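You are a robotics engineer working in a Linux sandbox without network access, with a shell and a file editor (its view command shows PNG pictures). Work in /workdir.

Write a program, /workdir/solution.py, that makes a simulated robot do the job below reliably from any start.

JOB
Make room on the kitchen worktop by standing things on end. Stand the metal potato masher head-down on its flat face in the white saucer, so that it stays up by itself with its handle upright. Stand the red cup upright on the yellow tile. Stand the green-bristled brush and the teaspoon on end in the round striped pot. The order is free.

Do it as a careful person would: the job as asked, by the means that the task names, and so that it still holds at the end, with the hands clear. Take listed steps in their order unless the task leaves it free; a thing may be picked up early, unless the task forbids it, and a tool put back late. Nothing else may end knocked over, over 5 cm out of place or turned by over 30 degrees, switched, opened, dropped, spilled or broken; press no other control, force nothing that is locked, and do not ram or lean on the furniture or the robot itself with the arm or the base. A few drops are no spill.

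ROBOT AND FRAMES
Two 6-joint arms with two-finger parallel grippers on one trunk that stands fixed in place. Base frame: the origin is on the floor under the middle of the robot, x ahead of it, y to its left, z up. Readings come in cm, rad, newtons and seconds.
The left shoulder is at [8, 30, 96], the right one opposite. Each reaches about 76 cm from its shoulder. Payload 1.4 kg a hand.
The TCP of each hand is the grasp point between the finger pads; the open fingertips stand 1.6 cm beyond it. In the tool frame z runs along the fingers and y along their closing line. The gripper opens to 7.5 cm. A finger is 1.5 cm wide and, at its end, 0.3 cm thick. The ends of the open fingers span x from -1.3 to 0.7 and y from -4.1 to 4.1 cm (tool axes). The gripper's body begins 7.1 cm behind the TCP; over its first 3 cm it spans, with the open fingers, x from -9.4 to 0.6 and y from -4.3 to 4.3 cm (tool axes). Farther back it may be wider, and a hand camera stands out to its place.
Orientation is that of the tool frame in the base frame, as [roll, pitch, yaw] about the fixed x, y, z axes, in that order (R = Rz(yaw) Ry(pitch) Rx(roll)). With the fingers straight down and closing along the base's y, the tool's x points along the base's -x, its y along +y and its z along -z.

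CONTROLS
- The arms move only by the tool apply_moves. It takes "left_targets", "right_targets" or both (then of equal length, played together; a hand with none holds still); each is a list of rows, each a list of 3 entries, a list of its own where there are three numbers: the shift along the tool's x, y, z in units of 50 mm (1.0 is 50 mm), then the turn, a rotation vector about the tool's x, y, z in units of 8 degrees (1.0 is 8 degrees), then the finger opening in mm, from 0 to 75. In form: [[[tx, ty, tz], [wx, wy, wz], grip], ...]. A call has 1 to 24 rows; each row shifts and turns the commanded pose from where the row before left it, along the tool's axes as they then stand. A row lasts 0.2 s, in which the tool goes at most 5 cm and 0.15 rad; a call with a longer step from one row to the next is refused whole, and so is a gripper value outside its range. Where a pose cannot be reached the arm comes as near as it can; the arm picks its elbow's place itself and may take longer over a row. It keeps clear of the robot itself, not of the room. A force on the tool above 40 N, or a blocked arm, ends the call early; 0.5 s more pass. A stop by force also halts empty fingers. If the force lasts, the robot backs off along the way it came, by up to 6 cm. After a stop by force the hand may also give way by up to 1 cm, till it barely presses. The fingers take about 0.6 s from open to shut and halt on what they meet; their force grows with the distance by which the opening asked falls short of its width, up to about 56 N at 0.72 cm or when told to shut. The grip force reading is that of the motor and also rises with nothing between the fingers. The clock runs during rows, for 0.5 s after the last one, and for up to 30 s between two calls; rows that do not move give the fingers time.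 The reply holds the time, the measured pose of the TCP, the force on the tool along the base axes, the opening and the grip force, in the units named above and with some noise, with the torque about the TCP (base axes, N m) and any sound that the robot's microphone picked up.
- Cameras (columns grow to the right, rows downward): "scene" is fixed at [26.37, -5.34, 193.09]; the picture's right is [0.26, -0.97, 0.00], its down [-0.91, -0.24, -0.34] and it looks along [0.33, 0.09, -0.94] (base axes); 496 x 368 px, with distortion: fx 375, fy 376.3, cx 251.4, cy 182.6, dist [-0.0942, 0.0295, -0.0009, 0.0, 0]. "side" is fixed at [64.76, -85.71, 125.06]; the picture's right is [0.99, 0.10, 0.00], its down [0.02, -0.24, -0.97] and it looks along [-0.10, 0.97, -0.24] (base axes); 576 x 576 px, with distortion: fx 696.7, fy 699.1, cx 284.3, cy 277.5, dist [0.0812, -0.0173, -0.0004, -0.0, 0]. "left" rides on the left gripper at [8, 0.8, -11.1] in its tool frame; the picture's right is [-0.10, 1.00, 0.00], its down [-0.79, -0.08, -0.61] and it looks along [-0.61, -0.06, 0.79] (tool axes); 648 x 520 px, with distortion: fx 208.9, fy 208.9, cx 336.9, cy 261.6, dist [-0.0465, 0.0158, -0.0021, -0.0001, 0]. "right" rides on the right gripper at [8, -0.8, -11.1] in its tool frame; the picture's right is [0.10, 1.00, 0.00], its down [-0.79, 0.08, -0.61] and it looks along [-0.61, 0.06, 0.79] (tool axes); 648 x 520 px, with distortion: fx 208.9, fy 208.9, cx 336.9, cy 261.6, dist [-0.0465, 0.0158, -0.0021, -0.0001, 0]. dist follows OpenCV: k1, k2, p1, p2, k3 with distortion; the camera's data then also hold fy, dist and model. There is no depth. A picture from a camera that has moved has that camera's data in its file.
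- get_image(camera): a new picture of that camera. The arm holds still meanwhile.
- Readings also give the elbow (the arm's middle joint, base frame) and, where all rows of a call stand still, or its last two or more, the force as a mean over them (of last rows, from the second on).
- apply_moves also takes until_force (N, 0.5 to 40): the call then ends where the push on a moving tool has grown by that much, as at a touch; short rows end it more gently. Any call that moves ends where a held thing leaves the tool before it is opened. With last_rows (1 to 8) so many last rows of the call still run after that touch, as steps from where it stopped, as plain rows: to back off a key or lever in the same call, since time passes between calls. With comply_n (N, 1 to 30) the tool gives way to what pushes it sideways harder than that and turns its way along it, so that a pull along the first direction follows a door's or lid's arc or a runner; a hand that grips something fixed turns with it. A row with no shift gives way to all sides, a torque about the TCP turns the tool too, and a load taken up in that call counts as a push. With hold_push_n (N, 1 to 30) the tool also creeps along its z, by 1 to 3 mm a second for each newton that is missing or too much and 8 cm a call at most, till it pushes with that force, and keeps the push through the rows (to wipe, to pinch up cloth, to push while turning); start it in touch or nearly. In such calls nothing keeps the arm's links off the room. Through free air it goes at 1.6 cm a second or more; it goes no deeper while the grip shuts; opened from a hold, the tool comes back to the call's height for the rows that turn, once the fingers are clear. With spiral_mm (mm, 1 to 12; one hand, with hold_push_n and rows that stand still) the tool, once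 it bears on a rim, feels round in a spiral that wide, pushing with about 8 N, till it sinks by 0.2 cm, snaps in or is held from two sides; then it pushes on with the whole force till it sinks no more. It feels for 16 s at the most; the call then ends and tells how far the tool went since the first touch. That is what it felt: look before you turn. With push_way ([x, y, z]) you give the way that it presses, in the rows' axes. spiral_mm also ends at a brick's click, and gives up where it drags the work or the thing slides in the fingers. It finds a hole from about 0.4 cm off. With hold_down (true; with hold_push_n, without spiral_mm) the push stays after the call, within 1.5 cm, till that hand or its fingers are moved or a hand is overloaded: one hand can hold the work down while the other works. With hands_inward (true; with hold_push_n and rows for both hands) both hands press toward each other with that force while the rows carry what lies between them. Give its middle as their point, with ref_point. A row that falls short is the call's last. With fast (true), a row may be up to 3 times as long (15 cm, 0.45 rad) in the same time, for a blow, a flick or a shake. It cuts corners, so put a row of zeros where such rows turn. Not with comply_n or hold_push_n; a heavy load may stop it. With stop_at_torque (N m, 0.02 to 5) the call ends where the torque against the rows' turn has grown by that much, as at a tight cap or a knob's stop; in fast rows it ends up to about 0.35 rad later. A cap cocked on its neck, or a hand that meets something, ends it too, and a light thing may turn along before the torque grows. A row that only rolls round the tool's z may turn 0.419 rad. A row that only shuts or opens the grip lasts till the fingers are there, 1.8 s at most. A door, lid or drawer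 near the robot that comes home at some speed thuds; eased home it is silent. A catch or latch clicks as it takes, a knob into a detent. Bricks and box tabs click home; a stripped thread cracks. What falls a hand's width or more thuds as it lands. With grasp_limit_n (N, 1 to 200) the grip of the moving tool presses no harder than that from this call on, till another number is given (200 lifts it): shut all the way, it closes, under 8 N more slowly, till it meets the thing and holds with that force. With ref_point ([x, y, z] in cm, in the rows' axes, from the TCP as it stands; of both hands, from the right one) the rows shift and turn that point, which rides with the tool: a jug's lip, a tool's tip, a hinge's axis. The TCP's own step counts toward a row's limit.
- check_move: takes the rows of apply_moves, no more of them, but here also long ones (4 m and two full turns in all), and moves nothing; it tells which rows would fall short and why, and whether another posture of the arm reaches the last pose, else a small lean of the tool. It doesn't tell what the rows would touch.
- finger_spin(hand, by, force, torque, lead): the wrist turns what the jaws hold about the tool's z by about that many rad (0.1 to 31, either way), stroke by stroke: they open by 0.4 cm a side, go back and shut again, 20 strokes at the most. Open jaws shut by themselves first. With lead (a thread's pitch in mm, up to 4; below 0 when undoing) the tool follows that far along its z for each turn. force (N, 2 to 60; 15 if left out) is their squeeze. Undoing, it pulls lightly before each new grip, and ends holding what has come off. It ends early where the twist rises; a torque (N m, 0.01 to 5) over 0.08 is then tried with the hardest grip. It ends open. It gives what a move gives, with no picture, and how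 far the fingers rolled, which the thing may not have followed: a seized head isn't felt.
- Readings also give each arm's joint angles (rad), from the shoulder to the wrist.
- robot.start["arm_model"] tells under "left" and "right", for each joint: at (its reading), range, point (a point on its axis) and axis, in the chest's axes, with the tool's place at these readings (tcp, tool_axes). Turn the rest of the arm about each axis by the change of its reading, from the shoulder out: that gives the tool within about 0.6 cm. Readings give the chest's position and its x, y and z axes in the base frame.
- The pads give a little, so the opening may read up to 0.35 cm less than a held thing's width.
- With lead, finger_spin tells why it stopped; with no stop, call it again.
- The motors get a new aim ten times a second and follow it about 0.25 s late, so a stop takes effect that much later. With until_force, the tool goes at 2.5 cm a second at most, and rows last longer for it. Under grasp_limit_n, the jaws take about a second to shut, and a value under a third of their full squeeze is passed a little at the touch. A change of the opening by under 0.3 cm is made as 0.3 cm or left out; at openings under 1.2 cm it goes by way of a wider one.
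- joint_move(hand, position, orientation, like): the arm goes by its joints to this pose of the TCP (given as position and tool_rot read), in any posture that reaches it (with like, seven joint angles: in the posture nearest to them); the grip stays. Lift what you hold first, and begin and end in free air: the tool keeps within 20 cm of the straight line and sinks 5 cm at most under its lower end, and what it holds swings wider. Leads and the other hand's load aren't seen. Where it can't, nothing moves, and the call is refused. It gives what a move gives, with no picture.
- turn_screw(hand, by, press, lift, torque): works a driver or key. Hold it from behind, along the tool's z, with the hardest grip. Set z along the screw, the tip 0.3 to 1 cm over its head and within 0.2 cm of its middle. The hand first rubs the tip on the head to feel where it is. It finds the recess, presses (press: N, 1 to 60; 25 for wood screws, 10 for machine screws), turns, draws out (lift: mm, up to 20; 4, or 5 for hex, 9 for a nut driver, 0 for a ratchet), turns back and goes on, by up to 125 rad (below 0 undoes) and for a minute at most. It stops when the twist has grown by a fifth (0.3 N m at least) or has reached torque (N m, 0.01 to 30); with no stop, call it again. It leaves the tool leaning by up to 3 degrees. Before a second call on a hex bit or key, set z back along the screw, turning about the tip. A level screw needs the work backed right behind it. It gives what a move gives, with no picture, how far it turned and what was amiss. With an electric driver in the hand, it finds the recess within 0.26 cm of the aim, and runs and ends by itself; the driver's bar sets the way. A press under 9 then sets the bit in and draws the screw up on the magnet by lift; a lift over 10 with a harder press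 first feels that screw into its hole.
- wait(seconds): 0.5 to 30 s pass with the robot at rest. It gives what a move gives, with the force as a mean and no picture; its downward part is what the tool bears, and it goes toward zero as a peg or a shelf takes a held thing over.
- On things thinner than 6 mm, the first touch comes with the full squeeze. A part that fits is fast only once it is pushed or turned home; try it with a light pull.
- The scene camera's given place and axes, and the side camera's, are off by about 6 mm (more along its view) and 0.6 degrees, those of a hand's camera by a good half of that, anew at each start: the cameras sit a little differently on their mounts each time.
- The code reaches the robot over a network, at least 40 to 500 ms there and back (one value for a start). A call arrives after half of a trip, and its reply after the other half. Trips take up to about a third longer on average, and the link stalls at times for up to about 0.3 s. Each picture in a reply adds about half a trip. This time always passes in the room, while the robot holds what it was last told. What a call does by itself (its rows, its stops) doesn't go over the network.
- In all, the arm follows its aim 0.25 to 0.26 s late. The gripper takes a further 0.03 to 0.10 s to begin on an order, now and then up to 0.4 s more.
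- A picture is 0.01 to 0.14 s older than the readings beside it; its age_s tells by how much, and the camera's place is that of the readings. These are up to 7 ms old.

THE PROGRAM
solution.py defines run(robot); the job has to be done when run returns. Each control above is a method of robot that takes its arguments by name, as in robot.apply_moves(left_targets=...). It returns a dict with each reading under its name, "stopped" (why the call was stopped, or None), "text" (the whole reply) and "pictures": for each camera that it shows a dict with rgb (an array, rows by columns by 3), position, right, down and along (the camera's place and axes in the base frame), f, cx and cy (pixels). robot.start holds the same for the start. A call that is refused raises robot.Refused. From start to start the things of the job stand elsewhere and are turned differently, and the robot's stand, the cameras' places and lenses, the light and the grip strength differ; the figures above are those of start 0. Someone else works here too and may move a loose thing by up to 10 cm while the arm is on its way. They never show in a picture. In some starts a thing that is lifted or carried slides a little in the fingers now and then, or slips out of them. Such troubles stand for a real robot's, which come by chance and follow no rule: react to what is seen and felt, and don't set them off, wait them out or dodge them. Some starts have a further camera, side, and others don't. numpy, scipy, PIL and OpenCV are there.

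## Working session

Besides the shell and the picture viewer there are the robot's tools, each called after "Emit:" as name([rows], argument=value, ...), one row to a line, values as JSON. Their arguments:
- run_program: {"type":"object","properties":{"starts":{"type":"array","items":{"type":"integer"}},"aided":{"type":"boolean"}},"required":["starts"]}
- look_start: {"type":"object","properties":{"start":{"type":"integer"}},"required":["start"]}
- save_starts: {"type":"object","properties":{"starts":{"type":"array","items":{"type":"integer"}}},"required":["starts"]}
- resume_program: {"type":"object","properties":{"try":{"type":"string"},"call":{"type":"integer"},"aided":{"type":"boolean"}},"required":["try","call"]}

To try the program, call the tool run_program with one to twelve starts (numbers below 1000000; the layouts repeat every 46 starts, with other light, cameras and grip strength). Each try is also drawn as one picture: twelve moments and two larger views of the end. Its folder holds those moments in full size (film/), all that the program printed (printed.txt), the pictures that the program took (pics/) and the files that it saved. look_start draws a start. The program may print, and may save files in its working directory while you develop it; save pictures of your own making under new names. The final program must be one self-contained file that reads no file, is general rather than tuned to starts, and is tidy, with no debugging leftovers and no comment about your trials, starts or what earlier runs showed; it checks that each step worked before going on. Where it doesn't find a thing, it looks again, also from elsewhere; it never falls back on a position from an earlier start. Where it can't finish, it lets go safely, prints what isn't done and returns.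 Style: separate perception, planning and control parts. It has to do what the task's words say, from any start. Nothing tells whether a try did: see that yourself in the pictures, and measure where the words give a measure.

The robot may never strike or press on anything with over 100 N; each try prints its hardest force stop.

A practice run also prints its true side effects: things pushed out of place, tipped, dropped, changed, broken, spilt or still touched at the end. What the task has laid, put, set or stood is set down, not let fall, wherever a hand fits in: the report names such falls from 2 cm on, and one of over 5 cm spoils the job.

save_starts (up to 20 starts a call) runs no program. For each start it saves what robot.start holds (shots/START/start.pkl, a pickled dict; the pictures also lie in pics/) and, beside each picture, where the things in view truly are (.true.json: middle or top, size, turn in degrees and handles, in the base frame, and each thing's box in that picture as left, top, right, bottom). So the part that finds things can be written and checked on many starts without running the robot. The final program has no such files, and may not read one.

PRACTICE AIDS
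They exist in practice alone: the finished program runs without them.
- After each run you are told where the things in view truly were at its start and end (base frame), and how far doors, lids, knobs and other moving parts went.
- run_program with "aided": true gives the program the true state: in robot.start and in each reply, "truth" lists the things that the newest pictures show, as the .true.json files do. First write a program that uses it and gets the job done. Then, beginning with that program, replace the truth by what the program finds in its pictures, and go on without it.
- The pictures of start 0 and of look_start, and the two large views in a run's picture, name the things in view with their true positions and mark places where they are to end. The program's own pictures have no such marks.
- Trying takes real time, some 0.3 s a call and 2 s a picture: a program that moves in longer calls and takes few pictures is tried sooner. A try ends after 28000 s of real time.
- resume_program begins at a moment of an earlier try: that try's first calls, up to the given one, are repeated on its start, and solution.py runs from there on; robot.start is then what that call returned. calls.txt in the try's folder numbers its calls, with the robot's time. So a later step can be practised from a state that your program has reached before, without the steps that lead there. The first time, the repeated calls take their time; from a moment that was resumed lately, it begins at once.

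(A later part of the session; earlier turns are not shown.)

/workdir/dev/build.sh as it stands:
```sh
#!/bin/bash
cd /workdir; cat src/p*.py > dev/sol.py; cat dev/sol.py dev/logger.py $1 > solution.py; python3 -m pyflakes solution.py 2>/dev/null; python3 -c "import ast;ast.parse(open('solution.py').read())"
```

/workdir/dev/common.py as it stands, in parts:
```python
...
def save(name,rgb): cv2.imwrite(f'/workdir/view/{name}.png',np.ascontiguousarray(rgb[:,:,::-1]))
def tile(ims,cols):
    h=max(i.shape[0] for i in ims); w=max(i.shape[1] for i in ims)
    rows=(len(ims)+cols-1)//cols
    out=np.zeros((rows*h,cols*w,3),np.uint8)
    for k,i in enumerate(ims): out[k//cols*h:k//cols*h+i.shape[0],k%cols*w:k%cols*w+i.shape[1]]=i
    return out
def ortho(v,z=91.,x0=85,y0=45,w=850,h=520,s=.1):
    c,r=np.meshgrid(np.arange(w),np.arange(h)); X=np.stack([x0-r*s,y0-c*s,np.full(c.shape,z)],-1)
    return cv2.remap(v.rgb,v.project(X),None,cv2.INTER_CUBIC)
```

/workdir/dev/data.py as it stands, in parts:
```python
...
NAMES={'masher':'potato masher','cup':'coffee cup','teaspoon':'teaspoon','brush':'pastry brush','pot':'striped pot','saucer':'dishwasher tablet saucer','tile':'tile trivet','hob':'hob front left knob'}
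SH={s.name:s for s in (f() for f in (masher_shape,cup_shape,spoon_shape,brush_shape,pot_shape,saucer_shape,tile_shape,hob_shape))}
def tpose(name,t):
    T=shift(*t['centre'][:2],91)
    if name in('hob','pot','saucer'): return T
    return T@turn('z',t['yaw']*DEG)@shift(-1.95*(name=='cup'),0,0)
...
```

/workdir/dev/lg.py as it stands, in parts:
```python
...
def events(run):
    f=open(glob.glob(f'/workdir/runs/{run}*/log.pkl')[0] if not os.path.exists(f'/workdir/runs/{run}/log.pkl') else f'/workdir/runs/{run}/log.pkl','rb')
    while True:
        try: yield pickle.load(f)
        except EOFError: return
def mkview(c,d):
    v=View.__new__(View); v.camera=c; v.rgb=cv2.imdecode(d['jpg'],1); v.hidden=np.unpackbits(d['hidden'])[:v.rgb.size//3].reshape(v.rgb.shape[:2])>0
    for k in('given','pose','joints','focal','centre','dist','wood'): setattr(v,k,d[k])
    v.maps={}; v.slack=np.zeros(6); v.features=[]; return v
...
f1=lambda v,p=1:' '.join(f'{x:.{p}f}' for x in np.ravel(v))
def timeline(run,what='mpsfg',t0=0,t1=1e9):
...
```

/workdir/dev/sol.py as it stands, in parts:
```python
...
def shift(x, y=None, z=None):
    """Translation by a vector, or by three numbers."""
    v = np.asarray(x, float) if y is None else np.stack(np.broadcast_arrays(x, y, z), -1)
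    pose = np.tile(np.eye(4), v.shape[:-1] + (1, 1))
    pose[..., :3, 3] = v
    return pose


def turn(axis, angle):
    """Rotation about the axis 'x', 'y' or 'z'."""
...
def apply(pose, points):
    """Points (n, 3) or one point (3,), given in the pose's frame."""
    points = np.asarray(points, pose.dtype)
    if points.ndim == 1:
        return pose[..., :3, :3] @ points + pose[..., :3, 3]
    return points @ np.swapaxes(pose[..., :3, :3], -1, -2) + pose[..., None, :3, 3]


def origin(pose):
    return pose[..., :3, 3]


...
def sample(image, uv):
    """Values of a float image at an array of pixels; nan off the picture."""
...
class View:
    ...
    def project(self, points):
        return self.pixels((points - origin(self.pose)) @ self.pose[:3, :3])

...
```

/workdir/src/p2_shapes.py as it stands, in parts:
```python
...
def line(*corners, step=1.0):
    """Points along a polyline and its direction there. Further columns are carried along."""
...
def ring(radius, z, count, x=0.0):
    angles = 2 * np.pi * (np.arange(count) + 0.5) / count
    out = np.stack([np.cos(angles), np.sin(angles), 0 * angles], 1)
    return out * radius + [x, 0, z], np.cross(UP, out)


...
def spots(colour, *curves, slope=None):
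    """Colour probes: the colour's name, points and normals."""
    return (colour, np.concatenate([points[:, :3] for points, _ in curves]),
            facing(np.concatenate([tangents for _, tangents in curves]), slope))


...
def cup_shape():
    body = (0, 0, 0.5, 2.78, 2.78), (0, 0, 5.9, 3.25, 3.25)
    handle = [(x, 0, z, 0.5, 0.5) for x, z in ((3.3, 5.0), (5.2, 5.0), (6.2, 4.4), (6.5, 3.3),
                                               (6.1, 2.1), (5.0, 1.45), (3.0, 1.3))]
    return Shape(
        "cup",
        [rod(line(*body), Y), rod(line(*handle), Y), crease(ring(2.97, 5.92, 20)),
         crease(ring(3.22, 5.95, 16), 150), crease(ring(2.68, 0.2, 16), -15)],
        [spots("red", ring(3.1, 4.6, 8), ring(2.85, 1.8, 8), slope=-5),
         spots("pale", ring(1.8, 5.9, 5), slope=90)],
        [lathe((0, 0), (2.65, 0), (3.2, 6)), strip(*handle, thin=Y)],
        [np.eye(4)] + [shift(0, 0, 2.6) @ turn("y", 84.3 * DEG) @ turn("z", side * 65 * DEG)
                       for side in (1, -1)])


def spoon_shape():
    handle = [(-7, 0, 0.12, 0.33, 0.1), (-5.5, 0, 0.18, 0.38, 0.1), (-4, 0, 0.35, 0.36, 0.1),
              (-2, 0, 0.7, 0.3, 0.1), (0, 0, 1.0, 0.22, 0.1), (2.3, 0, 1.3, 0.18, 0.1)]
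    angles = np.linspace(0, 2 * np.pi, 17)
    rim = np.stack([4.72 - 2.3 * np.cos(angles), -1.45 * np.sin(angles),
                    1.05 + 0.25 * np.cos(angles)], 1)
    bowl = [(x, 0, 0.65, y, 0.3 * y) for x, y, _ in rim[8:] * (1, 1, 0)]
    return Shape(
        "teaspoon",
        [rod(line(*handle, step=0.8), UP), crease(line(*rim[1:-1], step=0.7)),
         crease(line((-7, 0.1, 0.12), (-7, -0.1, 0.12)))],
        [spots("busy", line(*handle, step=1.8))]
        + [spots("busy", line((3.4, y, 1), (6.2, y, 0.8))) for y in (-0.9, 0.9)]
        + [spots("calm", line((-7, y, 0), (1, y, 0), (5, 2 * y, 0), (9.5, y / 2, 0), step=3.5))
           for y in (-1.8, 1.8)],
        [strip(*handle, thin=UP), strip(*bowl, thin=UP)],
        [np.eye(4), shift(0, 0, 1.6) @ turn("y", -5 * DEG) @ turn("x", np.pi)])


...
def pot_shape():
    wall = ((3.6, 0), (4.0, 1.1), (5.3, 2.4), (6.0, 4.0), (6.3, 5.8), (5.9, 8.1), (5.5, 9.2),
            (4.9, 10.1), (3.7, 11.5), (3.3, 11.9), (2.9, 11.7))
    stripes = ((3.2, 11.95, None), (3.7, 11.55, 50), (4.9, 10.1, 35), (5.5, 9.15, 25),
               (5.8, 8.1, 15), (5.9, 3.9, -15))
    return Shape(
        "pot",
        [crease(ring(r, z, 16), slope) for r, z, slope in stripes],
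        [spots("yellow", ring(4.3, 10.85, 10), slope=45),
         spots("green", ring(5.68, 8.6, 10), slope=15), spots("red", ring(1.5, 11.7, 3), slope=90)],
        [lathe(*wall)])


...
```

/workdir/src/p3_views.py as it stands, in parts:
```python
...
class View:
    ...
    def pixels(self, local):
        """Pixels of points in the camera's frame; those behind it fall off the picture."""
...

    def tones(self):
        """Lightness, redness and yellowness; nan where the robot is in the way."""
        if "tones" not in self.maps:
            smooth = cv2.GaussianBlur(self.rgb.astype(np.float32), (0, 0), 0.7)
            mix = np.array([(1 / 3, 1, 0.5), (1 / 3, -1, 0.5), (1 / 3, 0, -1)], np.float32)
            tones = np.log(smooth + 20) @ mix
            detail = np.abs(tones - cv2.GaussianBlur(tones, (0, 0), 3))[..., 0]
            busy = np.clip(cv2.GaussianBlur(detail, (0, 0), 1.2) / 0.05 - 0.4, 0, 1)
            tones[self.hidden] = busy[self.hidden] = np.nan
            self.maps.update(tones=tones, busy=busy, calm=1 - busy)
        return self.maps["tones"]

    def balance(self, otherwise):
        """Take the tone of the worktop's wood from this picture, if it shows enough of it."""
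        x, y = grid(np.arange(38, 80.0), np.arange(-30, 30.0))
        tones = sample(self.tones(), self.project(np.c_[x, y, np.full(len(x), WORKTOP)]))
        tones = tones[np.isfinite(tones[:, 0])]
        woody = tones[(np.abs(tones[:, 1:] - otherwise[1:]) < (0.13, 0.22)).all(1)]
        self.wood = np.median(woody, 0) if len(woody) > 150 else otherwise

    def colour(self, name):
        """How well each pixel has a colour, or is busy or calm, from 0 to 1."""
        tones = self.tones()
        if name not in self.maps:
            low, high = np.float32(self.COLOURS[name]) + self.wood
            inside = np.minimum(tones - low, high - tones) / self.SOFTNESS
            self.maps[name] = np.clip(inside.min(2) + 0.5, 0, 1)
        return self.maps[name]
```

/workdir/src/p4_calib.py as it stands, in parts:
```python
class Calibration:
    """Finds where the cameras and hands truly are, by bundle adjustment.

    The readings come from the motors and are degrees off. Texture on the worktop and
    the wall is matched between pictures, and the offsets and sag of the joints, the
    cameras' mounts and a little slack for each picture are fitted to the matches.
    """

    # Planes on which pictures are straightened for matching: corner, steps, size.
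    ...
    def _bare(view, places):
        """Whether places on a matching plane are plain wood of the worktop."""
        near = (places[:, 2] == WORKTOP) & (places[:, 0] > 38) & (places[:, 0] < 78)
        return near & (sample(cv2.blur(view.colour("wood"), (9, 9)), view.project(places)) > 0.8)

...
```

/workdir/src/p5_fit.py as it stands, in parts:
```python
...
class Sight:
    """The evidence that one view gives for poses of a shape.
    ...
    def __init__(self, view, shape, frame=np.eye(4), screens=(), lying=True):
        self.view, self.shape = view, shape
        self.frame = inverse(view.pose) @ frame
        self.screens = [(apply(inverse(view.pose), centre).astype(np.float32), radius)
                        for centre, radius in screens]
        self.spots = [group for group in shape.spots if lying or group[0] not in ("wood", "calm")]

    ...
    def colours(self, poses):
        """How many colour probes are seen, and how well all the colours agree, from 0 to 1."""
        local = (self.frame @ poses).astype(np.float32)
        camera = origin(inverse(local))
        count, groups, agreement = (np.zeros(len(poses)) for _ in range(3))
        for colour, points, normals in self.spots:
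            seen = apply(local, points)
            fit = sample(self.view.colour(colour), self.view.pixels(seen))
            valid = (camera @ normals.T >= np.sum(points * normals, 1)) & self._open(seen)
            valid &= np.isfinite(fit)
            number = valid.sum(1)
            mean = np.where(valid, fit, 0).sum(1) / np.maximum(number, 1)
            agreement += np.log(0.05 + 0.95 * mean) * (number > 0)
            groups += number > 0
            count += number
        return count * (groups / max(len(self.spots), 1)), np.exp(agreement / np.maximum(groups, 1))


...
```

```bash
cd /workdir/dev && export OMP_NUM_THREADS=1 OPENBLAS_NUM_THREADS=1; for r in 3 18; do echo == $r; python3 lg.py 008_start$r mgc | awk '/PLAN cup/{f=1} f{print; n++} n>21{exit}' | cut -c1-125; done
```

```text
== 3
707 PLAN cup right cost 0.9 berth tcp -0.1 -0.2 4.6 z 0.43 0.75 -0.50
720 #159 r 46.5 -32.1 111.8 lag 0.1 0.1 -0.0 0.2 -0.1 -0.1 g75/7.49 F3 -0 3 
723 #160 r 50.5 -19.4 99.7 lag -0.0 0.1 -0.6 0.4 0.2 -0.8 g75/7.49 F0 -0 2 
732 #163 r 51.4 -19.6 98.5 lag 0.2 -0.1 -0.4 -0.1 0.4 -0.2 g75/7.49 F-0 2 2 
733 #164 r 52.7 -20.6 97.3 lag 0.4 0.0 0.1 -0.2 -0.1 0.2 g75/7.49 F-3 -0 -0 
735 #165 r 54.1 -20.9 96.8 lag 0.4 0.0 0.1 -0.2 -0.2 -0.1 g75/7.49 F-4 -2 -0 
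740 #167 r 54.9 -21.2 96.5 lag 0.2 -0.0 -0.1 -0.3 0.2 -0.1 g75/7.49 F-3 -1 0 
741 #168 r 55.4 -21.6 95.9 lag 0.4 0.1 -0.0 0.1 -0.2 -0.1 g75/7.49 F-5 -1 0 
742 #169 r 56.1 -21.6 95.6 lag 0.4 -0.0 -0.0 0.3 -0.3 0.0 g75/7.49 F-2 1 -1 
745 #170 r 56.2 -21.7 95.6 lag 0.3 0.1 -0.0 0.1 -0.1 0.2 g0/6.34 F-2 -1 0 
745 GRIPPED cup w6.34 err 0.6 -0.1 0.0 y-0
746 #171 r 55.9 -21.7 95.7 lag 0.5 0.1 1.4 -0.3 -1.3 1.0 g0/6.34 F-1 0 -4 
746 SETBACK ('something is in the way of the right hand',)
747 #172 r 55.9 -21.7 95.7 lag 0.5 0.1 1.4 -0.3 -1.3 1.0 g40/6.34 F-2 0 -2 
749 #173 r 54.7 -21.2 96.9 lag 0.1 0.0 1.2 0.1 -1.5 1.0 g40/6.34 F4 0 -2 
751 #174 r 52.8 -20.7 97.8 lag -0.0 0.0 1.1 0.0 -1.7 0.9 g40/6.34 F8 3 -3 
752 #175 r 51.0 -20.2 98.8 lag 0.0 0.0 1.0 -0.0 -1.4 1.0 g40/6.34 F4 1 -1 
755 #176 r 49.1 -32.0 107.6 lag 0.2 -0.1 1.6 -0.3 -2.3 1.1 g40/6.34 F0 0 -4 
759 #177 r 29.5 -47.4 112.7 lag 0.1 0.0 1.0 0.1 -1.9 -0.4 g40/6.34 F1 0 -5 
759 pic53 scene ee cup->28.9 -48.7 110.8 y-91
772 #179 l 51.8 38.6 110.4 lag 0.4 -0.3 0.2 0.5 -0.7 0.5 g40/4.03 F-3 -1 -3 
775 #180 l 64.8 18.4 104.6 lag 0.2 -0.4 -0.2 0.4 -0.5 0.7 g40/4.03 F-6 1 -0 
== 18
492 PLAN cup right cost 0.4 berth tcp -0.1 -0.0 3.9 z 0.66 0.24 -0.71
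500 #171 r 33.0 -44.2 112.0 lag 0.3 -0.1 0.0 -0.0 -0.1 0.1 g75/7.5 F-3 0 -3 
505 #172 r 56.8 -24.5 100.1 lag 0.2 0.1 -0.2 -0.0 -0.4 0.0 g75/7.5 F3 0 2 
511 #175 r 57.6 -24.7 99.3 lag 0.3 -0.1 -0.2 0.5 -0.3 0.3 g75/7.5 F-5 -1 -1 
512 #176 r 58.6 -25.0 98.6 lag 0.1 -0.2 -0.4 0.7 0.1 0.1 g75/7.5 F4 1 2 
514 #177 r 59.3 -25.7 97.5 lag 0.1 -0.1 -0.3 0.6 -0.1 0.2 g75/7.5 F-5 -2 -1 
514 #178 r 60.1 -25.8 96.7 lag 0.0 -0.1 -0.3 0.6 -0.1 0.2 g75/7.5 F-9 -3 -3 
518 #180 r 60.5 -26.2 95.9 lag 0.2 -0.2 -0.1 0.4 -0.1 0.2 g75/7.5 F-4 -1 -1 
518 #181 r 61.2 -26.7 95.7 lag 0.1 -0.2 -0.4 0.7 0.1 0.0 g75/7.5 F-4 -1 -0 
520 #182 r 61.5 -27.0 95.0 lag 0.1 -0.2 -0.4 0.6 0.1 -0.2 g75/7.5 F-10 -2 -2 
521 #183 r 61.5 -27.1 94.9 lag 0.1 -0.1 -0.3 0.3 -0.0 -0.1 g0/6.34 F-3 -1 0 
521 GRIPPED cup w6.34 err -0.5 -0.9 0.0 y-32
522 #184 r 61.2 -27.2 95.6 lag 0.4 -0.1 0.5 -0.4 -0.7 0.6 g0/6.34 F-8 -1 -3 
524 #185 r 61.6 -27.0 98.1 lag 0.3 -0.1 0.4 -0.3 -1.0 0.6 g0/6.34 F9 3 2 
524 pic42 right ee cup->63.2 -27.9 97.1 y-31
524 grasp cup err -1.0 -0.6 0.5 y-31 q 0.57 0.34 0.93 d 0.2 -0.0 -0.6 -1 -3 -0 tilt 3
531 #188 r 63.4 -22.3 98.7 lag 0.5 0.3 0.5 -1.0 -1.2 0.1 g0/6.34 F-9 -1 -4 
535 #189 r 61.3 -8.1 98.2 lag 0.4 0.5 0.6 -0.5 -1.5 -0.7 g0/6.34 F-2 -1 -1 
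540 #190 l 53.5 35.6 110.9 lag 0.3 -0.2 -0.0 0.5 -0.0 0.1 g40/4.03 F-4 -0 -3 
543 #191 l 61.9 12.3 102.2 lag 0.0 -0.3 -0.5 0.4 0.5 -0.1 g40/4.03 F-2 1 2 
543 pic44 left ee cup->62.9 -7.3 97.0 y31
543 grasp cup err 0.4 -0.7 0.3 y-31 q 1.19 0.21 1.00 d -0.2 0.0 0.5 1 1 -1 tilt 3Traceback (most recent call last):
  File "/workdir/dev/lg.py", line 41, in <module>
    if __name__=='__main__': timeline(sys.argv[1],sys.argv[2],*map(float,sys.argv[3:]))
                             ~~~~~~~~^^^^^^^^^^^^^^^^^^^^^^^^^^^^^^^^^^^^^^^^^^^^^^^^^^
  File "/workdir/dev/lg.py", line 40, in timeline
    if o and t0<=t<=t1: print(f'{t:.0f} {o}')
                        ~~~~~^^^^^^^^^^^^^^^^
BrokenPipeError: [Errno 32] Broken pipe
Traceback (most recent call last):
  File "/workdir/dev/lg.py", line 41, in <module>
    if __name__=='__main__': timeline(sys.argv[1],sys.argv[2],*map(float,sys.argv[3:]))
                             ~~~~~~~~^^^^^^^^^^^^^^^^^^^^^^^^^^^^^^^^^^^^^^^^^^^^^^^^^^
  File "/workdir/dev/lg.py", line 40, in timeline
    if o and t0<=t<=t1: print(f'{t:.0f} {o}')
                        ~~~~~^^^^^^^^^^^^^^^^
BrokenPipeError: [Errno 32] Broken pipe
```

View /workdir/runs/008_start12/film.png

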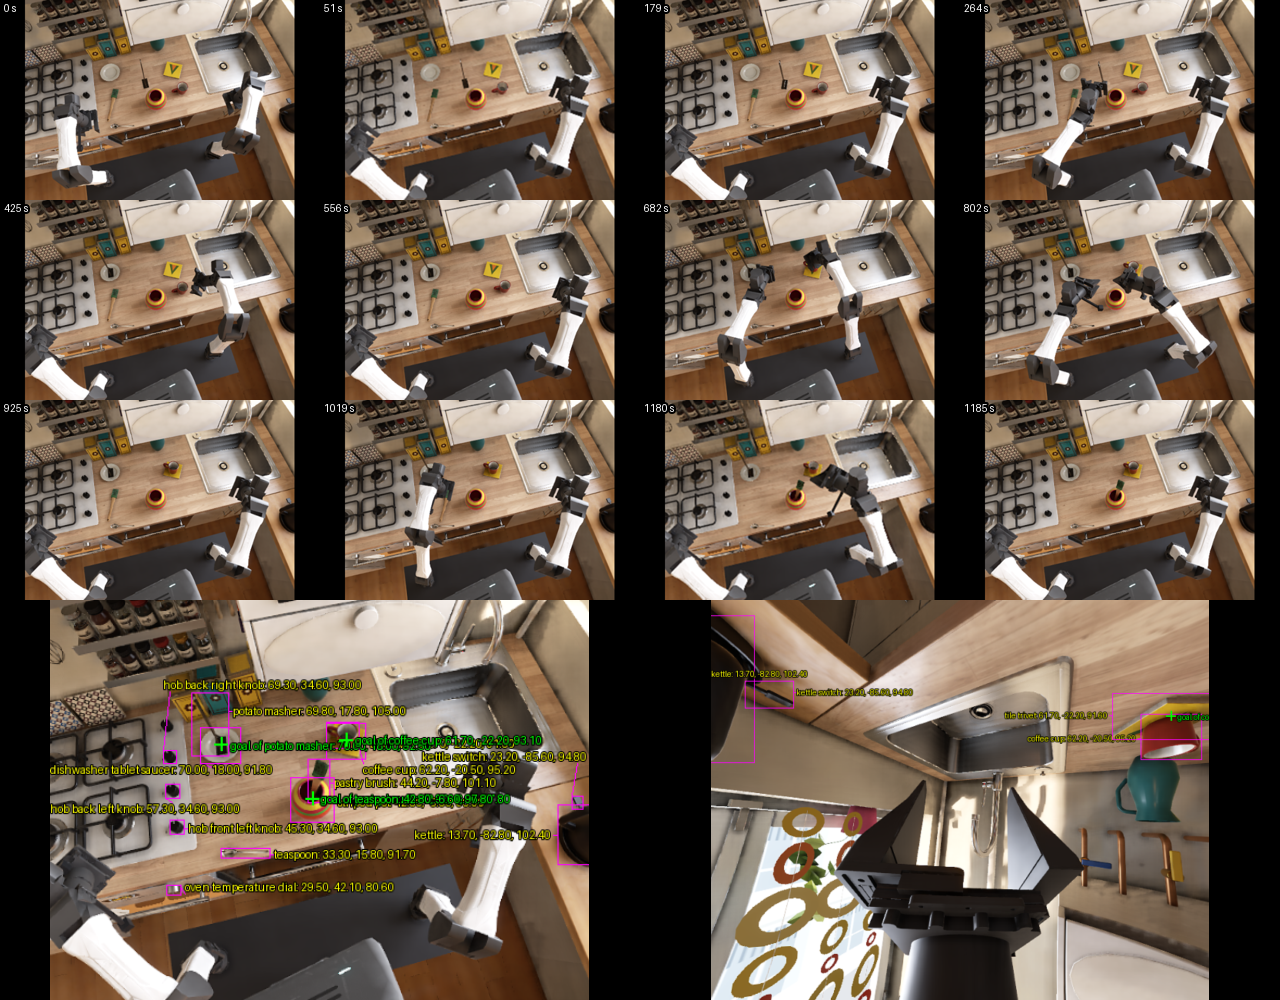

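```bash
cd /workdir/dev && export OMP_NUM_THREADS=1 OPENBLAS_NUM_THREADS=1; python3 lg.py 008_start5 gc | cut -c1-120 | sed 's/something is in the way/BLOCK/' | awk 'NR<=14 || NR>=28' | head -75
```

```text
117 PLAN masher left cost 1.1 berth tcp 0.0 0.0 20.0 z -0.95 0.31 -0.09
174 GRIPPED masher w0.43 err 0.3 0.1 0.0 y161
177 pic16 left masher->62.1 2.1 107.2 y-19
177 grasp masher err 2.4 -0.6 0.2 y179 q 0.64 0.28 0.50 d 0.6 0.1 -0.6 2 -28 -1 tilt 27
177 SETBACK ("the masher can't be set down as it sits in the hand",)
200 pic18 scene masher->61.7 2.9 104.5 y-22
226 PLAN masher left cost 0.2 berth tcp 0.0 0.0 15.5 z 0.97 0.00 -0.26
263 GRIPPED masher w0.43 err -0.1 0.2 0.0 y2
266 pic24 left masher->61.7 3.0 107.0 y-21
266 grasp masher err 0.5 -0.2 -0.1 y-0 q 0.45 0.41 0.64 d -0.0 0.0 0.7 1 -4 -0 tilt 3
266 SETBACK ("the masher can't be set down as it sits in the hand",)
289 pic26 scene masher->61.5 3.1 104.5 y-20
289 PLAN masher left cost 0.2 berth tcp 0.0 0.0 15.5 z -0.97 0.00 -0.26
325 GRIPPED masher w0.43 err -0.2 0.0 0.0 y-177
514 GRIPPED masher w0.43 err -0.1 0.1 -0.0 y1
515 SETBACK ('BLOCK of the left hand',)
530 pic47 scene masher->73.3 20.4 104.5 y0
530 PLAN cup right cost 0.4 berth tcp 0.2 -0.0 3.9 z -0.81 0.14 -0.57
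568 GRIPPED cup w6.34 err 0.3 -0.1 0.0 y-0
571 pic51 right ee cup->44.8 -24.4 96.8 y144
571 grasp cup err -0.1 0.1 0.6 y0 q 0.55 0.21 0.94 d -0.4 0.0 -1.1 -1 -14 -1 tilt 14
591 pic53 left ee cup->63.6 -11.4 97.5 y-151
591 grasp cup err -0.2 -0.2 0.1 y2 q 1.02 0.30 0.91 d 0.9 0.0 0.3 -1 15 1 tilt 10
617 pic56 left ee cup->65.4 -11.3 96.1 y-135
617 grasp cup err 0.1 -0.1 0.1 y2 q 1.16 0.22 0.96 d -0.5 0.0 -0.1 0 -9 -0 tilt 6
645 pic59 left ee cup->64.2 -12.3 97.6 y-150
645 grasp cup err -0.1 0.1 0.2 y-0 q 1.00 0.29 0.90 d 0.3 -0.1 -0.0 4 7 -1 tilt 8
664 pic62 left ee cup->64.8 -11.4 95.9 y-148
664 grasp cup err -0.1 -0.1 0.1 y-0 q 1.04 0.31 0.99 d -0.1 0.1 0.2 -0 -0 -1 tilt 0
674 RELEASE cup at 66.0 -10.5 92.4
680 pic64 left ee cup->64.5 -11.4 95.2 y-149
680 PLAN teaspoon right cost 8.2 layby tcp 0.5 0.0 0.2 z -0.50 0.00 0.87
727 SETBACK ('BLOCK of the right hand',)
732 PLAN teaspoon right cost 3.0 berth tcp -5.6 0.0 -0.5 z 0.09 0.00 1.00
774 GRIPPED teaspoon w0.0 err -7.4 -52.7 0.2 y-176
776 grasp teaspoon err -7.3 -51.5 -1.1 y-179 q 1.68 0.27 0.94 d 1.4 0.1 2.1 -2 -22 3 tilt 74
806 grasp teaspoon err 8.0 -29.3 23.0 y115 q 2.62 0.17 0.86 d -1.3 -0.3 -1.3 1 -11 1 tilt 6
833 grasp teaspoon err 8.1 -27.1 20.5 y-174 q 2.73 0.12 0.70 d -1.9 0.0 1.7 -1 -2 2 tilt 3
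833 SETBACK ('the teaspoon is not seen in the hand',)
866 PLAN teaspoon right cost 2.6 berth tcp -5.9 -0.2 1.6 z 0.26 0.12 -0.96
913 GRIPPED teaspoon w0.0 err -6.6 -60.7 0.1 y1
916 grasp teaspoon err -6.7 -63.0 4.7 y-0 q 1.25 0.33 0.97 d 2.3 0.1 -0.1 -1 10 -1 tilt 80
941 grasp teaspoon err 6.5 -26.6 23.3 y153 q 2.60 0.13 0.78 d -2.3 -0.1 -0.1 1 -13 -1 tilt 8
941 SETBACK ('the teaspoon is not seen in the hand',)
972 PLAN teaspoon right cost 2.7 berth tcp -6.0 0.2 1.6 z 0.34 -0.11 -0.93
1015 SETBACK ('the teaspoon is not where it was',)
1020 PLAN teaspoon right cost 7.9 layby tcp -2.1 0.0 -0.1 z -0.42 0.00 0.91
1072 GRIPPED teaspoon w0.0 err 12.7 -61.6 0.2 y-87
1073 SETBACK ('BLOCK of the right hand',)
1085 PLAN teaspoon right cost 3.0 berth tcp -5.6 -0.2 1.6 z 0.09 0.12 -0.99
1137 GRIPPED teaspoon w0.0 err -6.8 -51.6 0.1 y-0
1139 grasp teaspoon err -6.8 -54.3 1.6 y-1 q 1.15 0.30 1.00 d 2.9 0.1 0.5 1 -9 3 tilt 81
1170 grasp teaspoon err 6.3 -26.6 22.4 y3 q 2.30 0.04 0.79 d -2.0 0.1 0.6 1 -4 -0 tilt 2
1170 SETBACK ('the teaspoon is not seen in the hand',)
1206 PLAN brush left cost 2.8 berth tcp 3.6 0.1 1.7 z -0.34 -0.11 -0.93
1255 GRIPPED brush w3.56 err -0.2 0.1 0.1 y-1
1258 pic111 left  brush->56.4 20.5 93.5 y101
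1258 grasp brush err -0.1 0.4 -0.3 y0 q 1.00 0.38 1.00 d -0.3 0.1 0.6 1 2 0 tilt 88
1258 SETBACK ('no free way for the left arm',)
1281 pic113 scene  brush->56.5 20.5 91.6 y100
1281 PLAN brush left cost 3.0 berth tcp 3.6 0.1 1.7 z -0.34 -0.11 -0.93
1333 GRIPPED brush w3.55 err -0.1 0.2 0.0 y-0
1336 pic117 left  brush->56.6 20.6 93.3 y100
1336 grasp brush err -0.1 0.5 -1.1 y-1 q 1.06 0.34 1.00 d -0.6 0.0 1.2 -1 -0 0 tilt 89
1368 pic119 right  brush->45.2 -1.9 114.8 y164
1368 grasp brush err 0.3 0.1 0.8 y85 q 2.25 0.37 0.92 d 0.3 -0.1 -1.0 0 -0 1 tilt 0
1388 pic122 right  brush->46.2 -1.9 112.6 y171
1388 grasp brush err 0.3 0.3 0.8 y-144 q 1.50 0.42 1.00 d 0.0 0.0 -0.0 -1 1 -1 tilt 1
1413 RELEASE brush at 47.3 -1.6 102.3
1418 pic124 left  brush->45.3 -1.9 101.6 y-178
```

```bash
cd /workdir/dev && export OMP_NUM_THREADS=1 OPENBLAS_NUM_THREADS=1; cat > t.py <<'E'
from lg import *
import collections,io,contextlib
for run in ('3','5','12','18'):
    b=io.StringIO()
    with contextlib.redirect_stdout(b): timeline('008_start'+run,'sf')
    L=[l.split() for l in b.getvalue().splitlines()]
    print('==',run,'first:',' | '.join(l[2][:3]+' '+' '.join(l[4:6]+[x for x in l[7:8] if x!='q']+l[-2:]) for l in [l for l in L if l[1]=='search'][:8]))
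    for nm in NAMES:
        F=[l for l in L if l[1]=='follow' and l[2]==nm and l[4]!='?']
        E=np.array([[float(x) for x in l[4:6]+l[-3:]] for l in F]).reshape(-1,5); d=np.hypot(E[:,0],E[:,1]); ok=(d<1.2)&(E[:,2]>=.3); 
        if ok.sum(): print(' ',nm[:6].ljust(6),len(F),'ok',ok.sum(),'err50/90',f1(np.percentile(d[ok],[50,90]),2),'edge 2/10/50',f1(np.percentile(E[ok,3],[2,10,50]),2),'col',f1(np.percentile(E[ok,4],[2,10,50]),2),'lost',((E[ok,3]+E[ok,4]/2)<.45).sum())
E
python3 t.py
```

```text
== 3 first: hob 0.2 -0.4 0.44 1.00 | pot 0.1 0.2 0.45 0.88 | sau -0.0 -0.3 0.39 0.92 | til -0.0 0.1 y180 0.47 0.91 | mas -0.1 0.1 y180 0.32 0.88 | cup 0.2 0.2 y-3 0.36 0.91 | bru 0.4 -0.2 y0 0.38 1.00 | tea 37.5 2.1 y-142 0.32 0.60
  masher 42 ok 39 err50/90 0.14 0.22 edge 2/10/50 0.13 0.26 0.26 col 0.43 0.62 0.67 lost 2
  cup    26 ok 24 err50/90 0.54 0.63 edge 2/10/50 0.20 0.27 0.31 col 0.59 0.82 0.92 lost 0
  teaspo 97 ok 76 err50/90 0.14 0.58 edge 2/10/50 0.27 0.29 0.30 col 0.79 0.92 0.94 lost 0
  brush  94 ok 91 err50/90 0.22 0.41 edge 2/10/50 0.31 0.32 0.33 col 0.68 0.96 1.00 lost 2
  pot    110 ok 99 err50/90 0.14 0.32 edge 2/10/50 0.29 0.45 0.47 col 0.35 0.36 0.36 lost 1
  saucer 111 ok 107 err50/90 0.22 0.41 edge 2/10/50 0.15 0.35 0.44 col 0.22 0.68 0.89 lost 3
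  tile   123 ok 118 err50/90 0.28 0.42 edge 2/10/50 0.32 0.47 0.52 col 0.25 0.81 1.00 lost 2
  hob    109 ok 100 err50/90 0.22 0.41 edge 2/10/50 0.40 0.50 0.56 col 0.87 1.00 1.00 lost 0
== 5 first: hob 0.1 -0.3 0.44 0.98 | pot 0.2 0.1 0.50 0.81 | sau -0.4 -0.1 0.41 0.88 | til -0.1 0.0 y180 0.50 0.98 | mas 0.0 0.1 y-179 0.33 0.69 | cup 0.2 0.1 y1 0.39 0.92 | bru -0.3 -0.1 y-0 0.35 0.97 | tea 40.4 -7.0 y-157 0.30 0.66
  masher 52 ok 50 err50/90 0.30 0.36 edge 2/10/50 0.28 0.31 0.35 col 0.59 0.70 0.85 lost 0
  cup    53 ok 51 err50/90 0.10 0.14 edge 2/10/50 0.18 0.18 0.29 col 0.64 0.74 0.87 lost 0
  brush  49 ok 46 err50/90 0.20 0.30 edge 2/10/50 0.33 0.36 0.38 col 0.84 1.00 1.00 lost 0
  pot    56 ok 53 err50/90 0.14 0.22 edge 2/10/50 0.41 0.47 0.54 col 0.31 0.31 0.32 lost 0
  saucer 60 ok 56 err50/90 0.32 0.55 edge 2/10/50 0.18 0.25 0.45 col 0.68 0.72 0.82 lost 0
  tile   60 ok 59 err50/90 0.41 0.64 edge 2/10/50 0.18 0.18 0.30 col 0.62 0.63 0.70 lost 0
  hob    55 ok 53 err50/90 0.36 0.45 edge 2/10/50 0.41 0.46 0.54 col 0.88 0.97 1.00 lost 0
== 12 first: hob 0.2 -0.1 0.44 1.00 | pot 0.2 0.2 0.44 0.88 | sau -0.1 0.1 0.39 0.94 | til 0.0 0.3 y-179 0.47 0.92 | mas 0.0 0.2 y0 0.35 0.71 | cup 0.2 0.2 y1 0.36 0.91 | bru 0.4 0.3 y-1 0.32 0.97 | tea 44.7 0.8 y36 0.26 0.66
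  masher 44 ok 42 err50/90 0.12 0.32 edge 2/10/50 0.21 0.26 0.31 col 0.38 0.40 0.62 lost 2
  cup    45 ok 43 err50/90 0.40 0.51 edge 2/10/50 0.24 0.26 0.29 col 0.22 0.69 0.92 lost 2
  brush  46 ok 41 err50/90 0.50 0.50 edge 2/10/50 0.29 0.30 0.33 col 0.75 0.95 0.99 lost 0
  pot    53 ok 42 err50/90 0.22 0.32 edge 2/10/50 0.35 0.42 0.48 col 0.35 0.36 0.37 lost 0
  saucer 53 ok 46 err50/90 0.21 0.41 edge 2/10/50 0.25 0.28 0.46 col 0.53 0.73 0.87 lost 0
  tile   52 ok 51 err50/90 0.22 0.36 edge 2/10/50 0.36 0.40 0.47 col 0.58 0.76 0.89 lost 1
  hob    49 ok 47 err50/90 0.20 0.29 edge 2/10/50 0.28 0.38 0.53 col 0.55 0.92 1.00 lost 0
== 18 first: hob 0.2 -0.3 0.48 1.00 | pot 0.2 0.0 0.51 0.87 | sau -0.2 -0.1 0.40 0.91 | til -0.3 0.1 y180 0.56 0.98 | mas -0.1 0.0 y0 0.35 0.90 | cup -0.8 -0.6 y-38 0.28 0.96 | bru -0.4 0.0 y0 0.32 0.98 | tea 43.4 -11.7 y-15 0.26 0.57
  masher 77 ok 74 err50/90 0.22 0.41 edge 2/10/50 0.14 0.25 0.26 col 0.16 0.69 0.88 lost 3
  cup    20 ok 15 err50/90 0.81 0.86 edge 2/10/50 0.20 0.21 0.21 col 0.88 0.94 0.95 lost 0
  brush  100 ok 92 err50/90 0.14 0.32 edge 2/10/50 0.06 0.34 0.36 col 0.05 1.00 1.00 lost 5
  pot    102 ok 94 err50/90 0.10 0.22 edge 2/10/50 0.33 0.43 0.52 col 0.32 0.32 0.32 lost 2
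  saucer 109 ok 108 err50/90 0.14 0.36 edge 2/10/50 0.15 0.29 0.48 col 0.26 0.78 0.97 lost 4
  tile   122 ok 118 err50/90 0.22 0.32 edge 2/10/50 0.25 0.44 0.50 col 0.50 0.76 0.98 lost 1
  hob    104 ok 102 err50/90 0.22 0.32 edge 2/10/50 0.22 0.44 0.51 col 0.54 0.91 1.00 lost 2
```

```bash
cd /workdir/dev && export OMP_NUM_THREADS=1 OPENBLAS_NUM_THREADS=1; cat >> lg.py <<'E'
def survey(run,upto=None):
    """views up to the first calibration (or picture number), with calibrated poses, and truth"""
    V=[]; T={}
    for kind,cpu,a in events(run):
        if kind=='picture':
            v=mkview(a[0],a[1]); V.append(v)
            for e in a[2] or []:
                if 'centre' in e: T[e['name']]=e
            v.T=dict(T)
        if kind=='cal':
            for v,p in zip(V,a[1]): v.pose=p
            if upto is None or len(V)>upto: return V,T,a
    return V,T,None
E
sed -i 's/^if __name__==.__main__.: timeline.*//' lg.py; echo "if __name__=='__main__': timeline(sys.argv[1],sys.argv[2],*map(float,sys.argv[3:]))" >> lg.py; cat > t.py <<'E'
from lg import *
ims=[]
for run in ('3','5','12','18'):
    V,T,_=survey('008_start'+run); c=T['teaspoon']['centre']
    o=[]
    for v in V:
        im=ortho(v,91.5,c[0]+10,c[1]+10,170,170,20/170)
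        uv=v.project(np.array([c])); 
        if sample(np.float32(~v.hidden),uv)[0]>.5: cv2.putText(im,v.camera[0]+f'{np.linalg.norm(origin(v.pose)-c):.0f}',(2,12),0,.45,(0,0,255)); o.append(im)
    ims+=(o+[0*o[0]]*8)[:8]
save('z',tile(ims,8)); print(T['teaspoon'])
E
python3 t.py
```

```text
{'name': 'teaspoon', 'centre': [40.6, 22.1, 91.7], 'size': [14.0, 2.9, 1.4], 'yaw': 122.0, 'tilt': 0, 'foot_top_z': [91.0, 92.4], 'handles': [[41.6, 20.5, 91.7]]}
```

View /workdir/view/z.png

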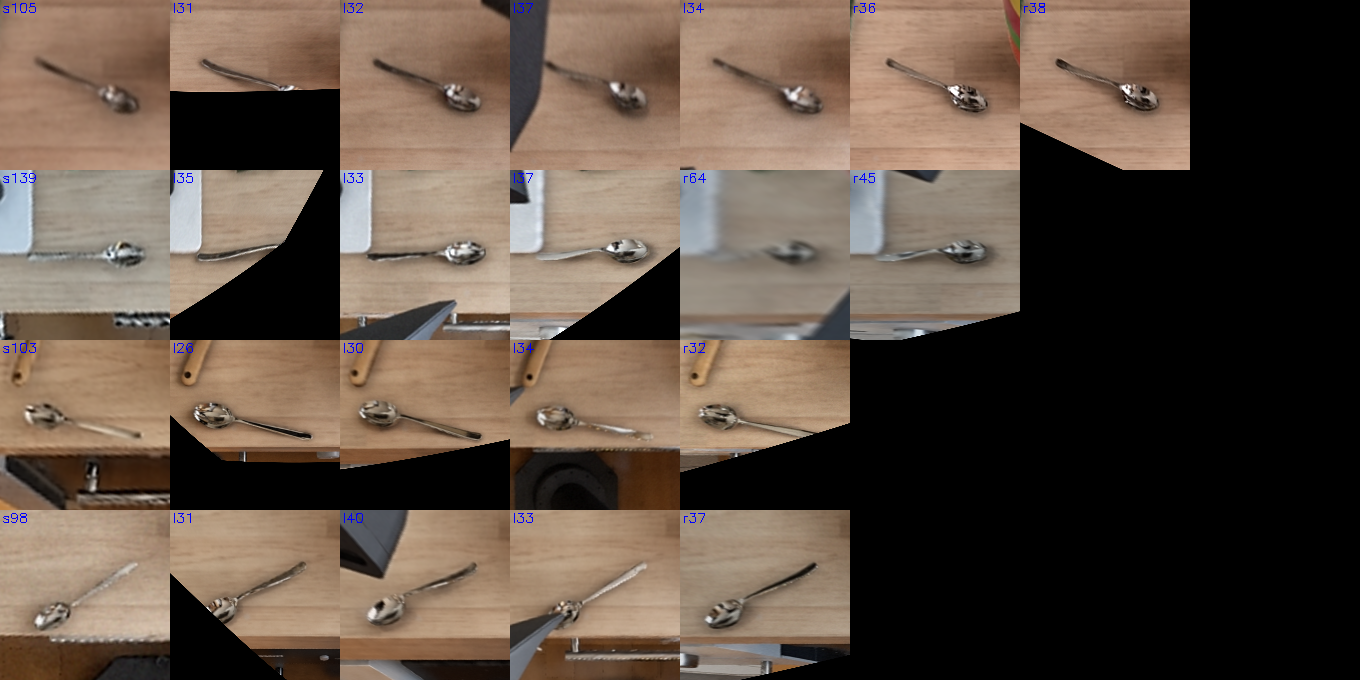

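```bash
cd /workdir/dev && export OMP_NUM_THREADS=1 OPENBLAS_NUM_THREADS=1; cat > prof.py <<'E'
from lg import *
import collections
for run in sys.argv[1:]:
    S=collections.defaultdict(list); prev=0; pk=''
    for kind,cpu,a in events(run):
        k=kind+('<'+pk if kind=='move' and pk!='move' else ''); S[k].append(cpu-prev); prev=cpu; pk=kind
    print(run,' | '.join(f'{k} {len(v)}x{np.mean(v):.2f}(max {max(v):.0f})' for k,v in sorted(S.items(),key=lambda kv:-sum(kv[1])) if sum(v)>2))
E
python3 prof.py 008_start5 008_start12; python3 - <<'E'
from lg import *
for run in('5','12','3'):
  o=[];last=None
  for kind,cpu,a in events('008_start'+run):
    if kind=='picture':
        for e in a[2] or []:
            if e['name'] in('coffee cup','potato masher','pastry brush','teaspoon') and e.get('foot_top_z',[0])[0]>92.3 or e['name']=='potato masher' and e.get('foot_top_z',[0])[0]>91.6:
                s=f"{e['name'].split()[-1][:3]}:{e['tilt']}"
                if s!=last: o.append(s); last=s
  print(run,' '.join(o))
E
```

```text
008_start5 follow 428x0.53(max 1) | picture 127x1.38(max 4) | cal 69x1.09(max 2) | plan 15x4.33(max 11) | search 27x1.92(max 8) | move 287x0.06(max 2) | grasp 20x0.61(max 1) | move<follow 29x0.24(max 1) | move<grasp 13x0.41(max 2) | move<picture 12x0.40(max 1) | setback 13x0.18(max 2)
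008_start12 follow 383x0.47(max 1) | picture 100x1.27(max 4) | search 36x2.10(max 8) | cal 58x0.96(max 2) | plan 13x3.81(max 12) | setback 15x3.14(max 13) | move 212x0.05(max 3) | move<follow 23x0.26(max 2) | grasp 11x0.53(max 1) | move<picture 12x0.30(max 0) | move<grasp 10x0.25(max 1)
5 mas:1 cup:1 cup:7 cup:2 cup:8 cup:1 bru:1 bru:91
12 mas:1 mas:2 cup:1 cup:0 cup:12 cup:3 bru:0 bru:81
3 mas:1 cup:15 cup:98 cup:10 cup:9 cup:52 cup:9 cup:8 cup:81 cup:6 cup:93 cup:5 cup:6 cup:31 cup:5 cup:65 cup:5 cup:6 cup:25 cup:5 cup:19 cup:20 cup:19 cup:83 cup:8 cup:9 cup:90 cup:10 cup:105 cup:10 cup:84 cup:10 cup:85 cup:10 cup:66 cup:9 cup:49 cup:10 cup:80 cup:10 cup:34 cup:10 cup:9 cup:10 bru:0 bru:79 bru:83
```

```bash
cd /workdir && python3 - <<'E'
p='src/p2_shapes.py'; s=open(p).read()
s=s.replace('''        [spots("busy", line(*handle, step=1.8))]
        + [spots("busy", line((3.4, y, 1), (6.2, y, 0.8))) for y in (-0.9, 0.9)]
        + [spots("calm", line((-7, y, 0), (1, y, 0), (5, 2 * y, 0), (9.5, y / 2, 0), step=3.5))
           for y in (-1.8, 1.8)],''','''        [spots("busy", line(*handle, step=1.8)), spots("busy", line((3, 0, 1), (6.4, 0, 0.8)))]
        + [spots("busy", line((3.6, y, 1), (6, y, 0.8))) for y in (-1, 1)]
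        + [spots("bare", line((-7, y, 0), (1, y, 0), (5, 1.9 * y, 0), (9.5, y / 2, 0), step=3.5))
           for y in (-1.7, 1.7)],''')
s=s.replace('''         spots("pale", ring(1.8, 5.9, 5), slope=90)],''','''         spots("red", line(*handle[:4], step=0.9), slope=90),
         spots("pale", ring(1.8, 5.9, 5), slope=90)],''')
s=s.replace('''spots("green", ring(5.68, 8.6, 10), slope=15), spots("red", ring(1.5, 11.7, 3), slope=90)],''','''spots("green", ring(5.68, 8.6, 10), slope=15)],''')
open(p,'w').write(s)
p='src/p3_views.py'; s=open(p).read()
old=s[s.index('    def tones(self):'):s.index('    def balance')]
s=s.replace(old,'''    def tones(self):
        """Lightness, redness and yellowness; nan where the robot is in the way."""
        if "tones" not in self.maps:
            smooth = cv2.GaussianBlur(self.rgb.astype(np.float32), (0, 0), 0.7)
            mix = np.array([(1 / 3, 1 / 3, 1 / 3), (1, -1, 0), (0.5, 0.5, -1)], np.float32)
            self.maps["tones"] = cv2.transform(cv2.log(smooth + 20), mix)
            self.maps["tones"][self.hidden] = np.nan
        return self.maps["tones"]

''')
old=s[s.index('    def colour(self, name):'):]
s=s.replace(old,'''    def colour(self, name, uv):
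        """How well pixels have a colour, or are busy, or are bare wood; from 0 to 1."""
        if name == "bare":
            return (1 - self.colour("busy", uv)) * self.colour("wood", uv)
        if name == "busy":
            if name not in self.maps:
                grey = cv2.log(cv2.cvtColor(self.rgb, cv2.COLOR_RGB2GRAY).astype(np.float32) + 20)
                detail = cv2.GaussianBlur(grey, (0, 0), 0.7) - cv2.GaussianBlur(grey, (0, 0), 3)
                busy = np.clip(cv2.GaussianBlur(np.abs(detail), (0, 0), 1.2) / 0.05 - 0.4, 0, 1)
                self.maps[name] = np.where(self.hidden, np.float32(np.nan), busy)
            return sample(self.maps[name], uv)
        tones = sample(self.tones(), uv)
        low, high = np.float32(self.COLOURS[name]) + self.wood
        inside = np.minimum(tones - low, high - tones) / self.SOFTNESS
        return np.clip(np.minimum.reduce([inside[..., n] for n in range(3)]) + 0.5, 0, 1)


''')
open(p,'w').write(s)
p='src/p4_calib.py'; s=open(p).read()
s=s.replace('''        return near & (sample(cv2.blur(view.colour("wood"), (9, 9)), view.project(places)) > 0.8)''','''        around = view.project(places[:, None] + ring(0.7, 0, 6)[0])
        return near & (view.colour("wood", around).mean(1) > 0.8)''')
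s=s.replace('''class Calibration:''','''class Calibration:''').rstrip()+'\n\n\n'
open(p,'w').write(s)
p='src/p5_fit.py'; s=open(p).read()
s=s.replace('fit = sample(self.view.colour(colour), self.view.pixels(seen))','fit = self.view.colour(colour, self.view.pixels(seen))').replace('("wood", "calm")','("wood", "bare")')
open(p,'w').write(s)
E
dev/build.sh; cd dev; export OMP_NUM_THREADS=1 OPENBLAS_NUM_THREADS=1; cat > t.py <<'E'
from lg import *
cv2.setNumThreads(1); rng=np.random.default_rng(0); S=SH['teaspoon']; ims=[]
for run in ('3','5','12','18'):
    V,T,_=survey('008_start'+run); P=tpose('teaspoon',T['teaspoon']); hob=np.array(T[NAMES['hob']]['centre'][:2])
    sc=[(np.array(T['striped pot']['centre']),6.3)]
    x,y,a=rng.uniform(np.r_[hob+(-15,-74),-4],np.r_[hob+(33,-4),4],(40000,3)).T; G=shift(x,y,91)@turn('z',a)
    near=np.linalg.norm(apply(G,np.array([4.7,0,0]))-apply(P,np.array([4.7,0,0])),axis=1)<2.5
    for name,vs in (('all',V),('scene',V[:1])):
        t=time.time(); C,A=np.array([Sight(v,S,screens=sc).colours(G) for v in vs]).transpose(1,0,2); t=time.time()-t
        c,a0=np.array([Sight(v,S,screens=sc).colours(P[None]) for v in vs])[...,0].T
        m=(C*A).sum(0)/(C.sum(0)+8); k=np.argmax(m*~near)
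        print(run,name,'true',f1(a0[c>5],2),'| mean',f1((c*a0).sum()/(c.sum()+8),2),'best near',f1(m[near].max(),2),'false',f1(m[k],2),origin(G[k])[:2],f1(t))
E
python3 t.py
```

```text
3 all true 0.92 0.93 0.79 0.94 0.95 0.91 | mean 0.86 best near 0.81 false 0.69 [64.04 -0.8 ] 4.6
3 scene true 0.92 | mean 0.67 best near 0.69 false 0.62 [46.91 16.13] 0.3
5 all true 0.91 0.95 0.92 0.77 0.95 0.97 | mean 0.85 best near 0.80 false 0.73 [58.37  8.41] 4.3
5 scene true 0.91 | mean 0.66 best near 0.65 false 0.60 [61.31  0.77] 0.3
12 all true 0.74 1.00 0.97 0.83 0.97 | mean 0.84 best near 0.74 false 0.70 [54.82 -1.41] 4.0
12 scene true 0.74 | mean 0.54 best near 0.56 false 0.62 [46.99 20.6 ] 0.3
18 all true 0.81 0.95 0.75 0.95 0.80 | mean 0.77 best near 0.66 false 0.67 [60.19 27.94] 4.0
18 scene true 0.81 | mean 0.59 best near 0.57 false 0.58 [ 75.64 -18.19] 0.3
```

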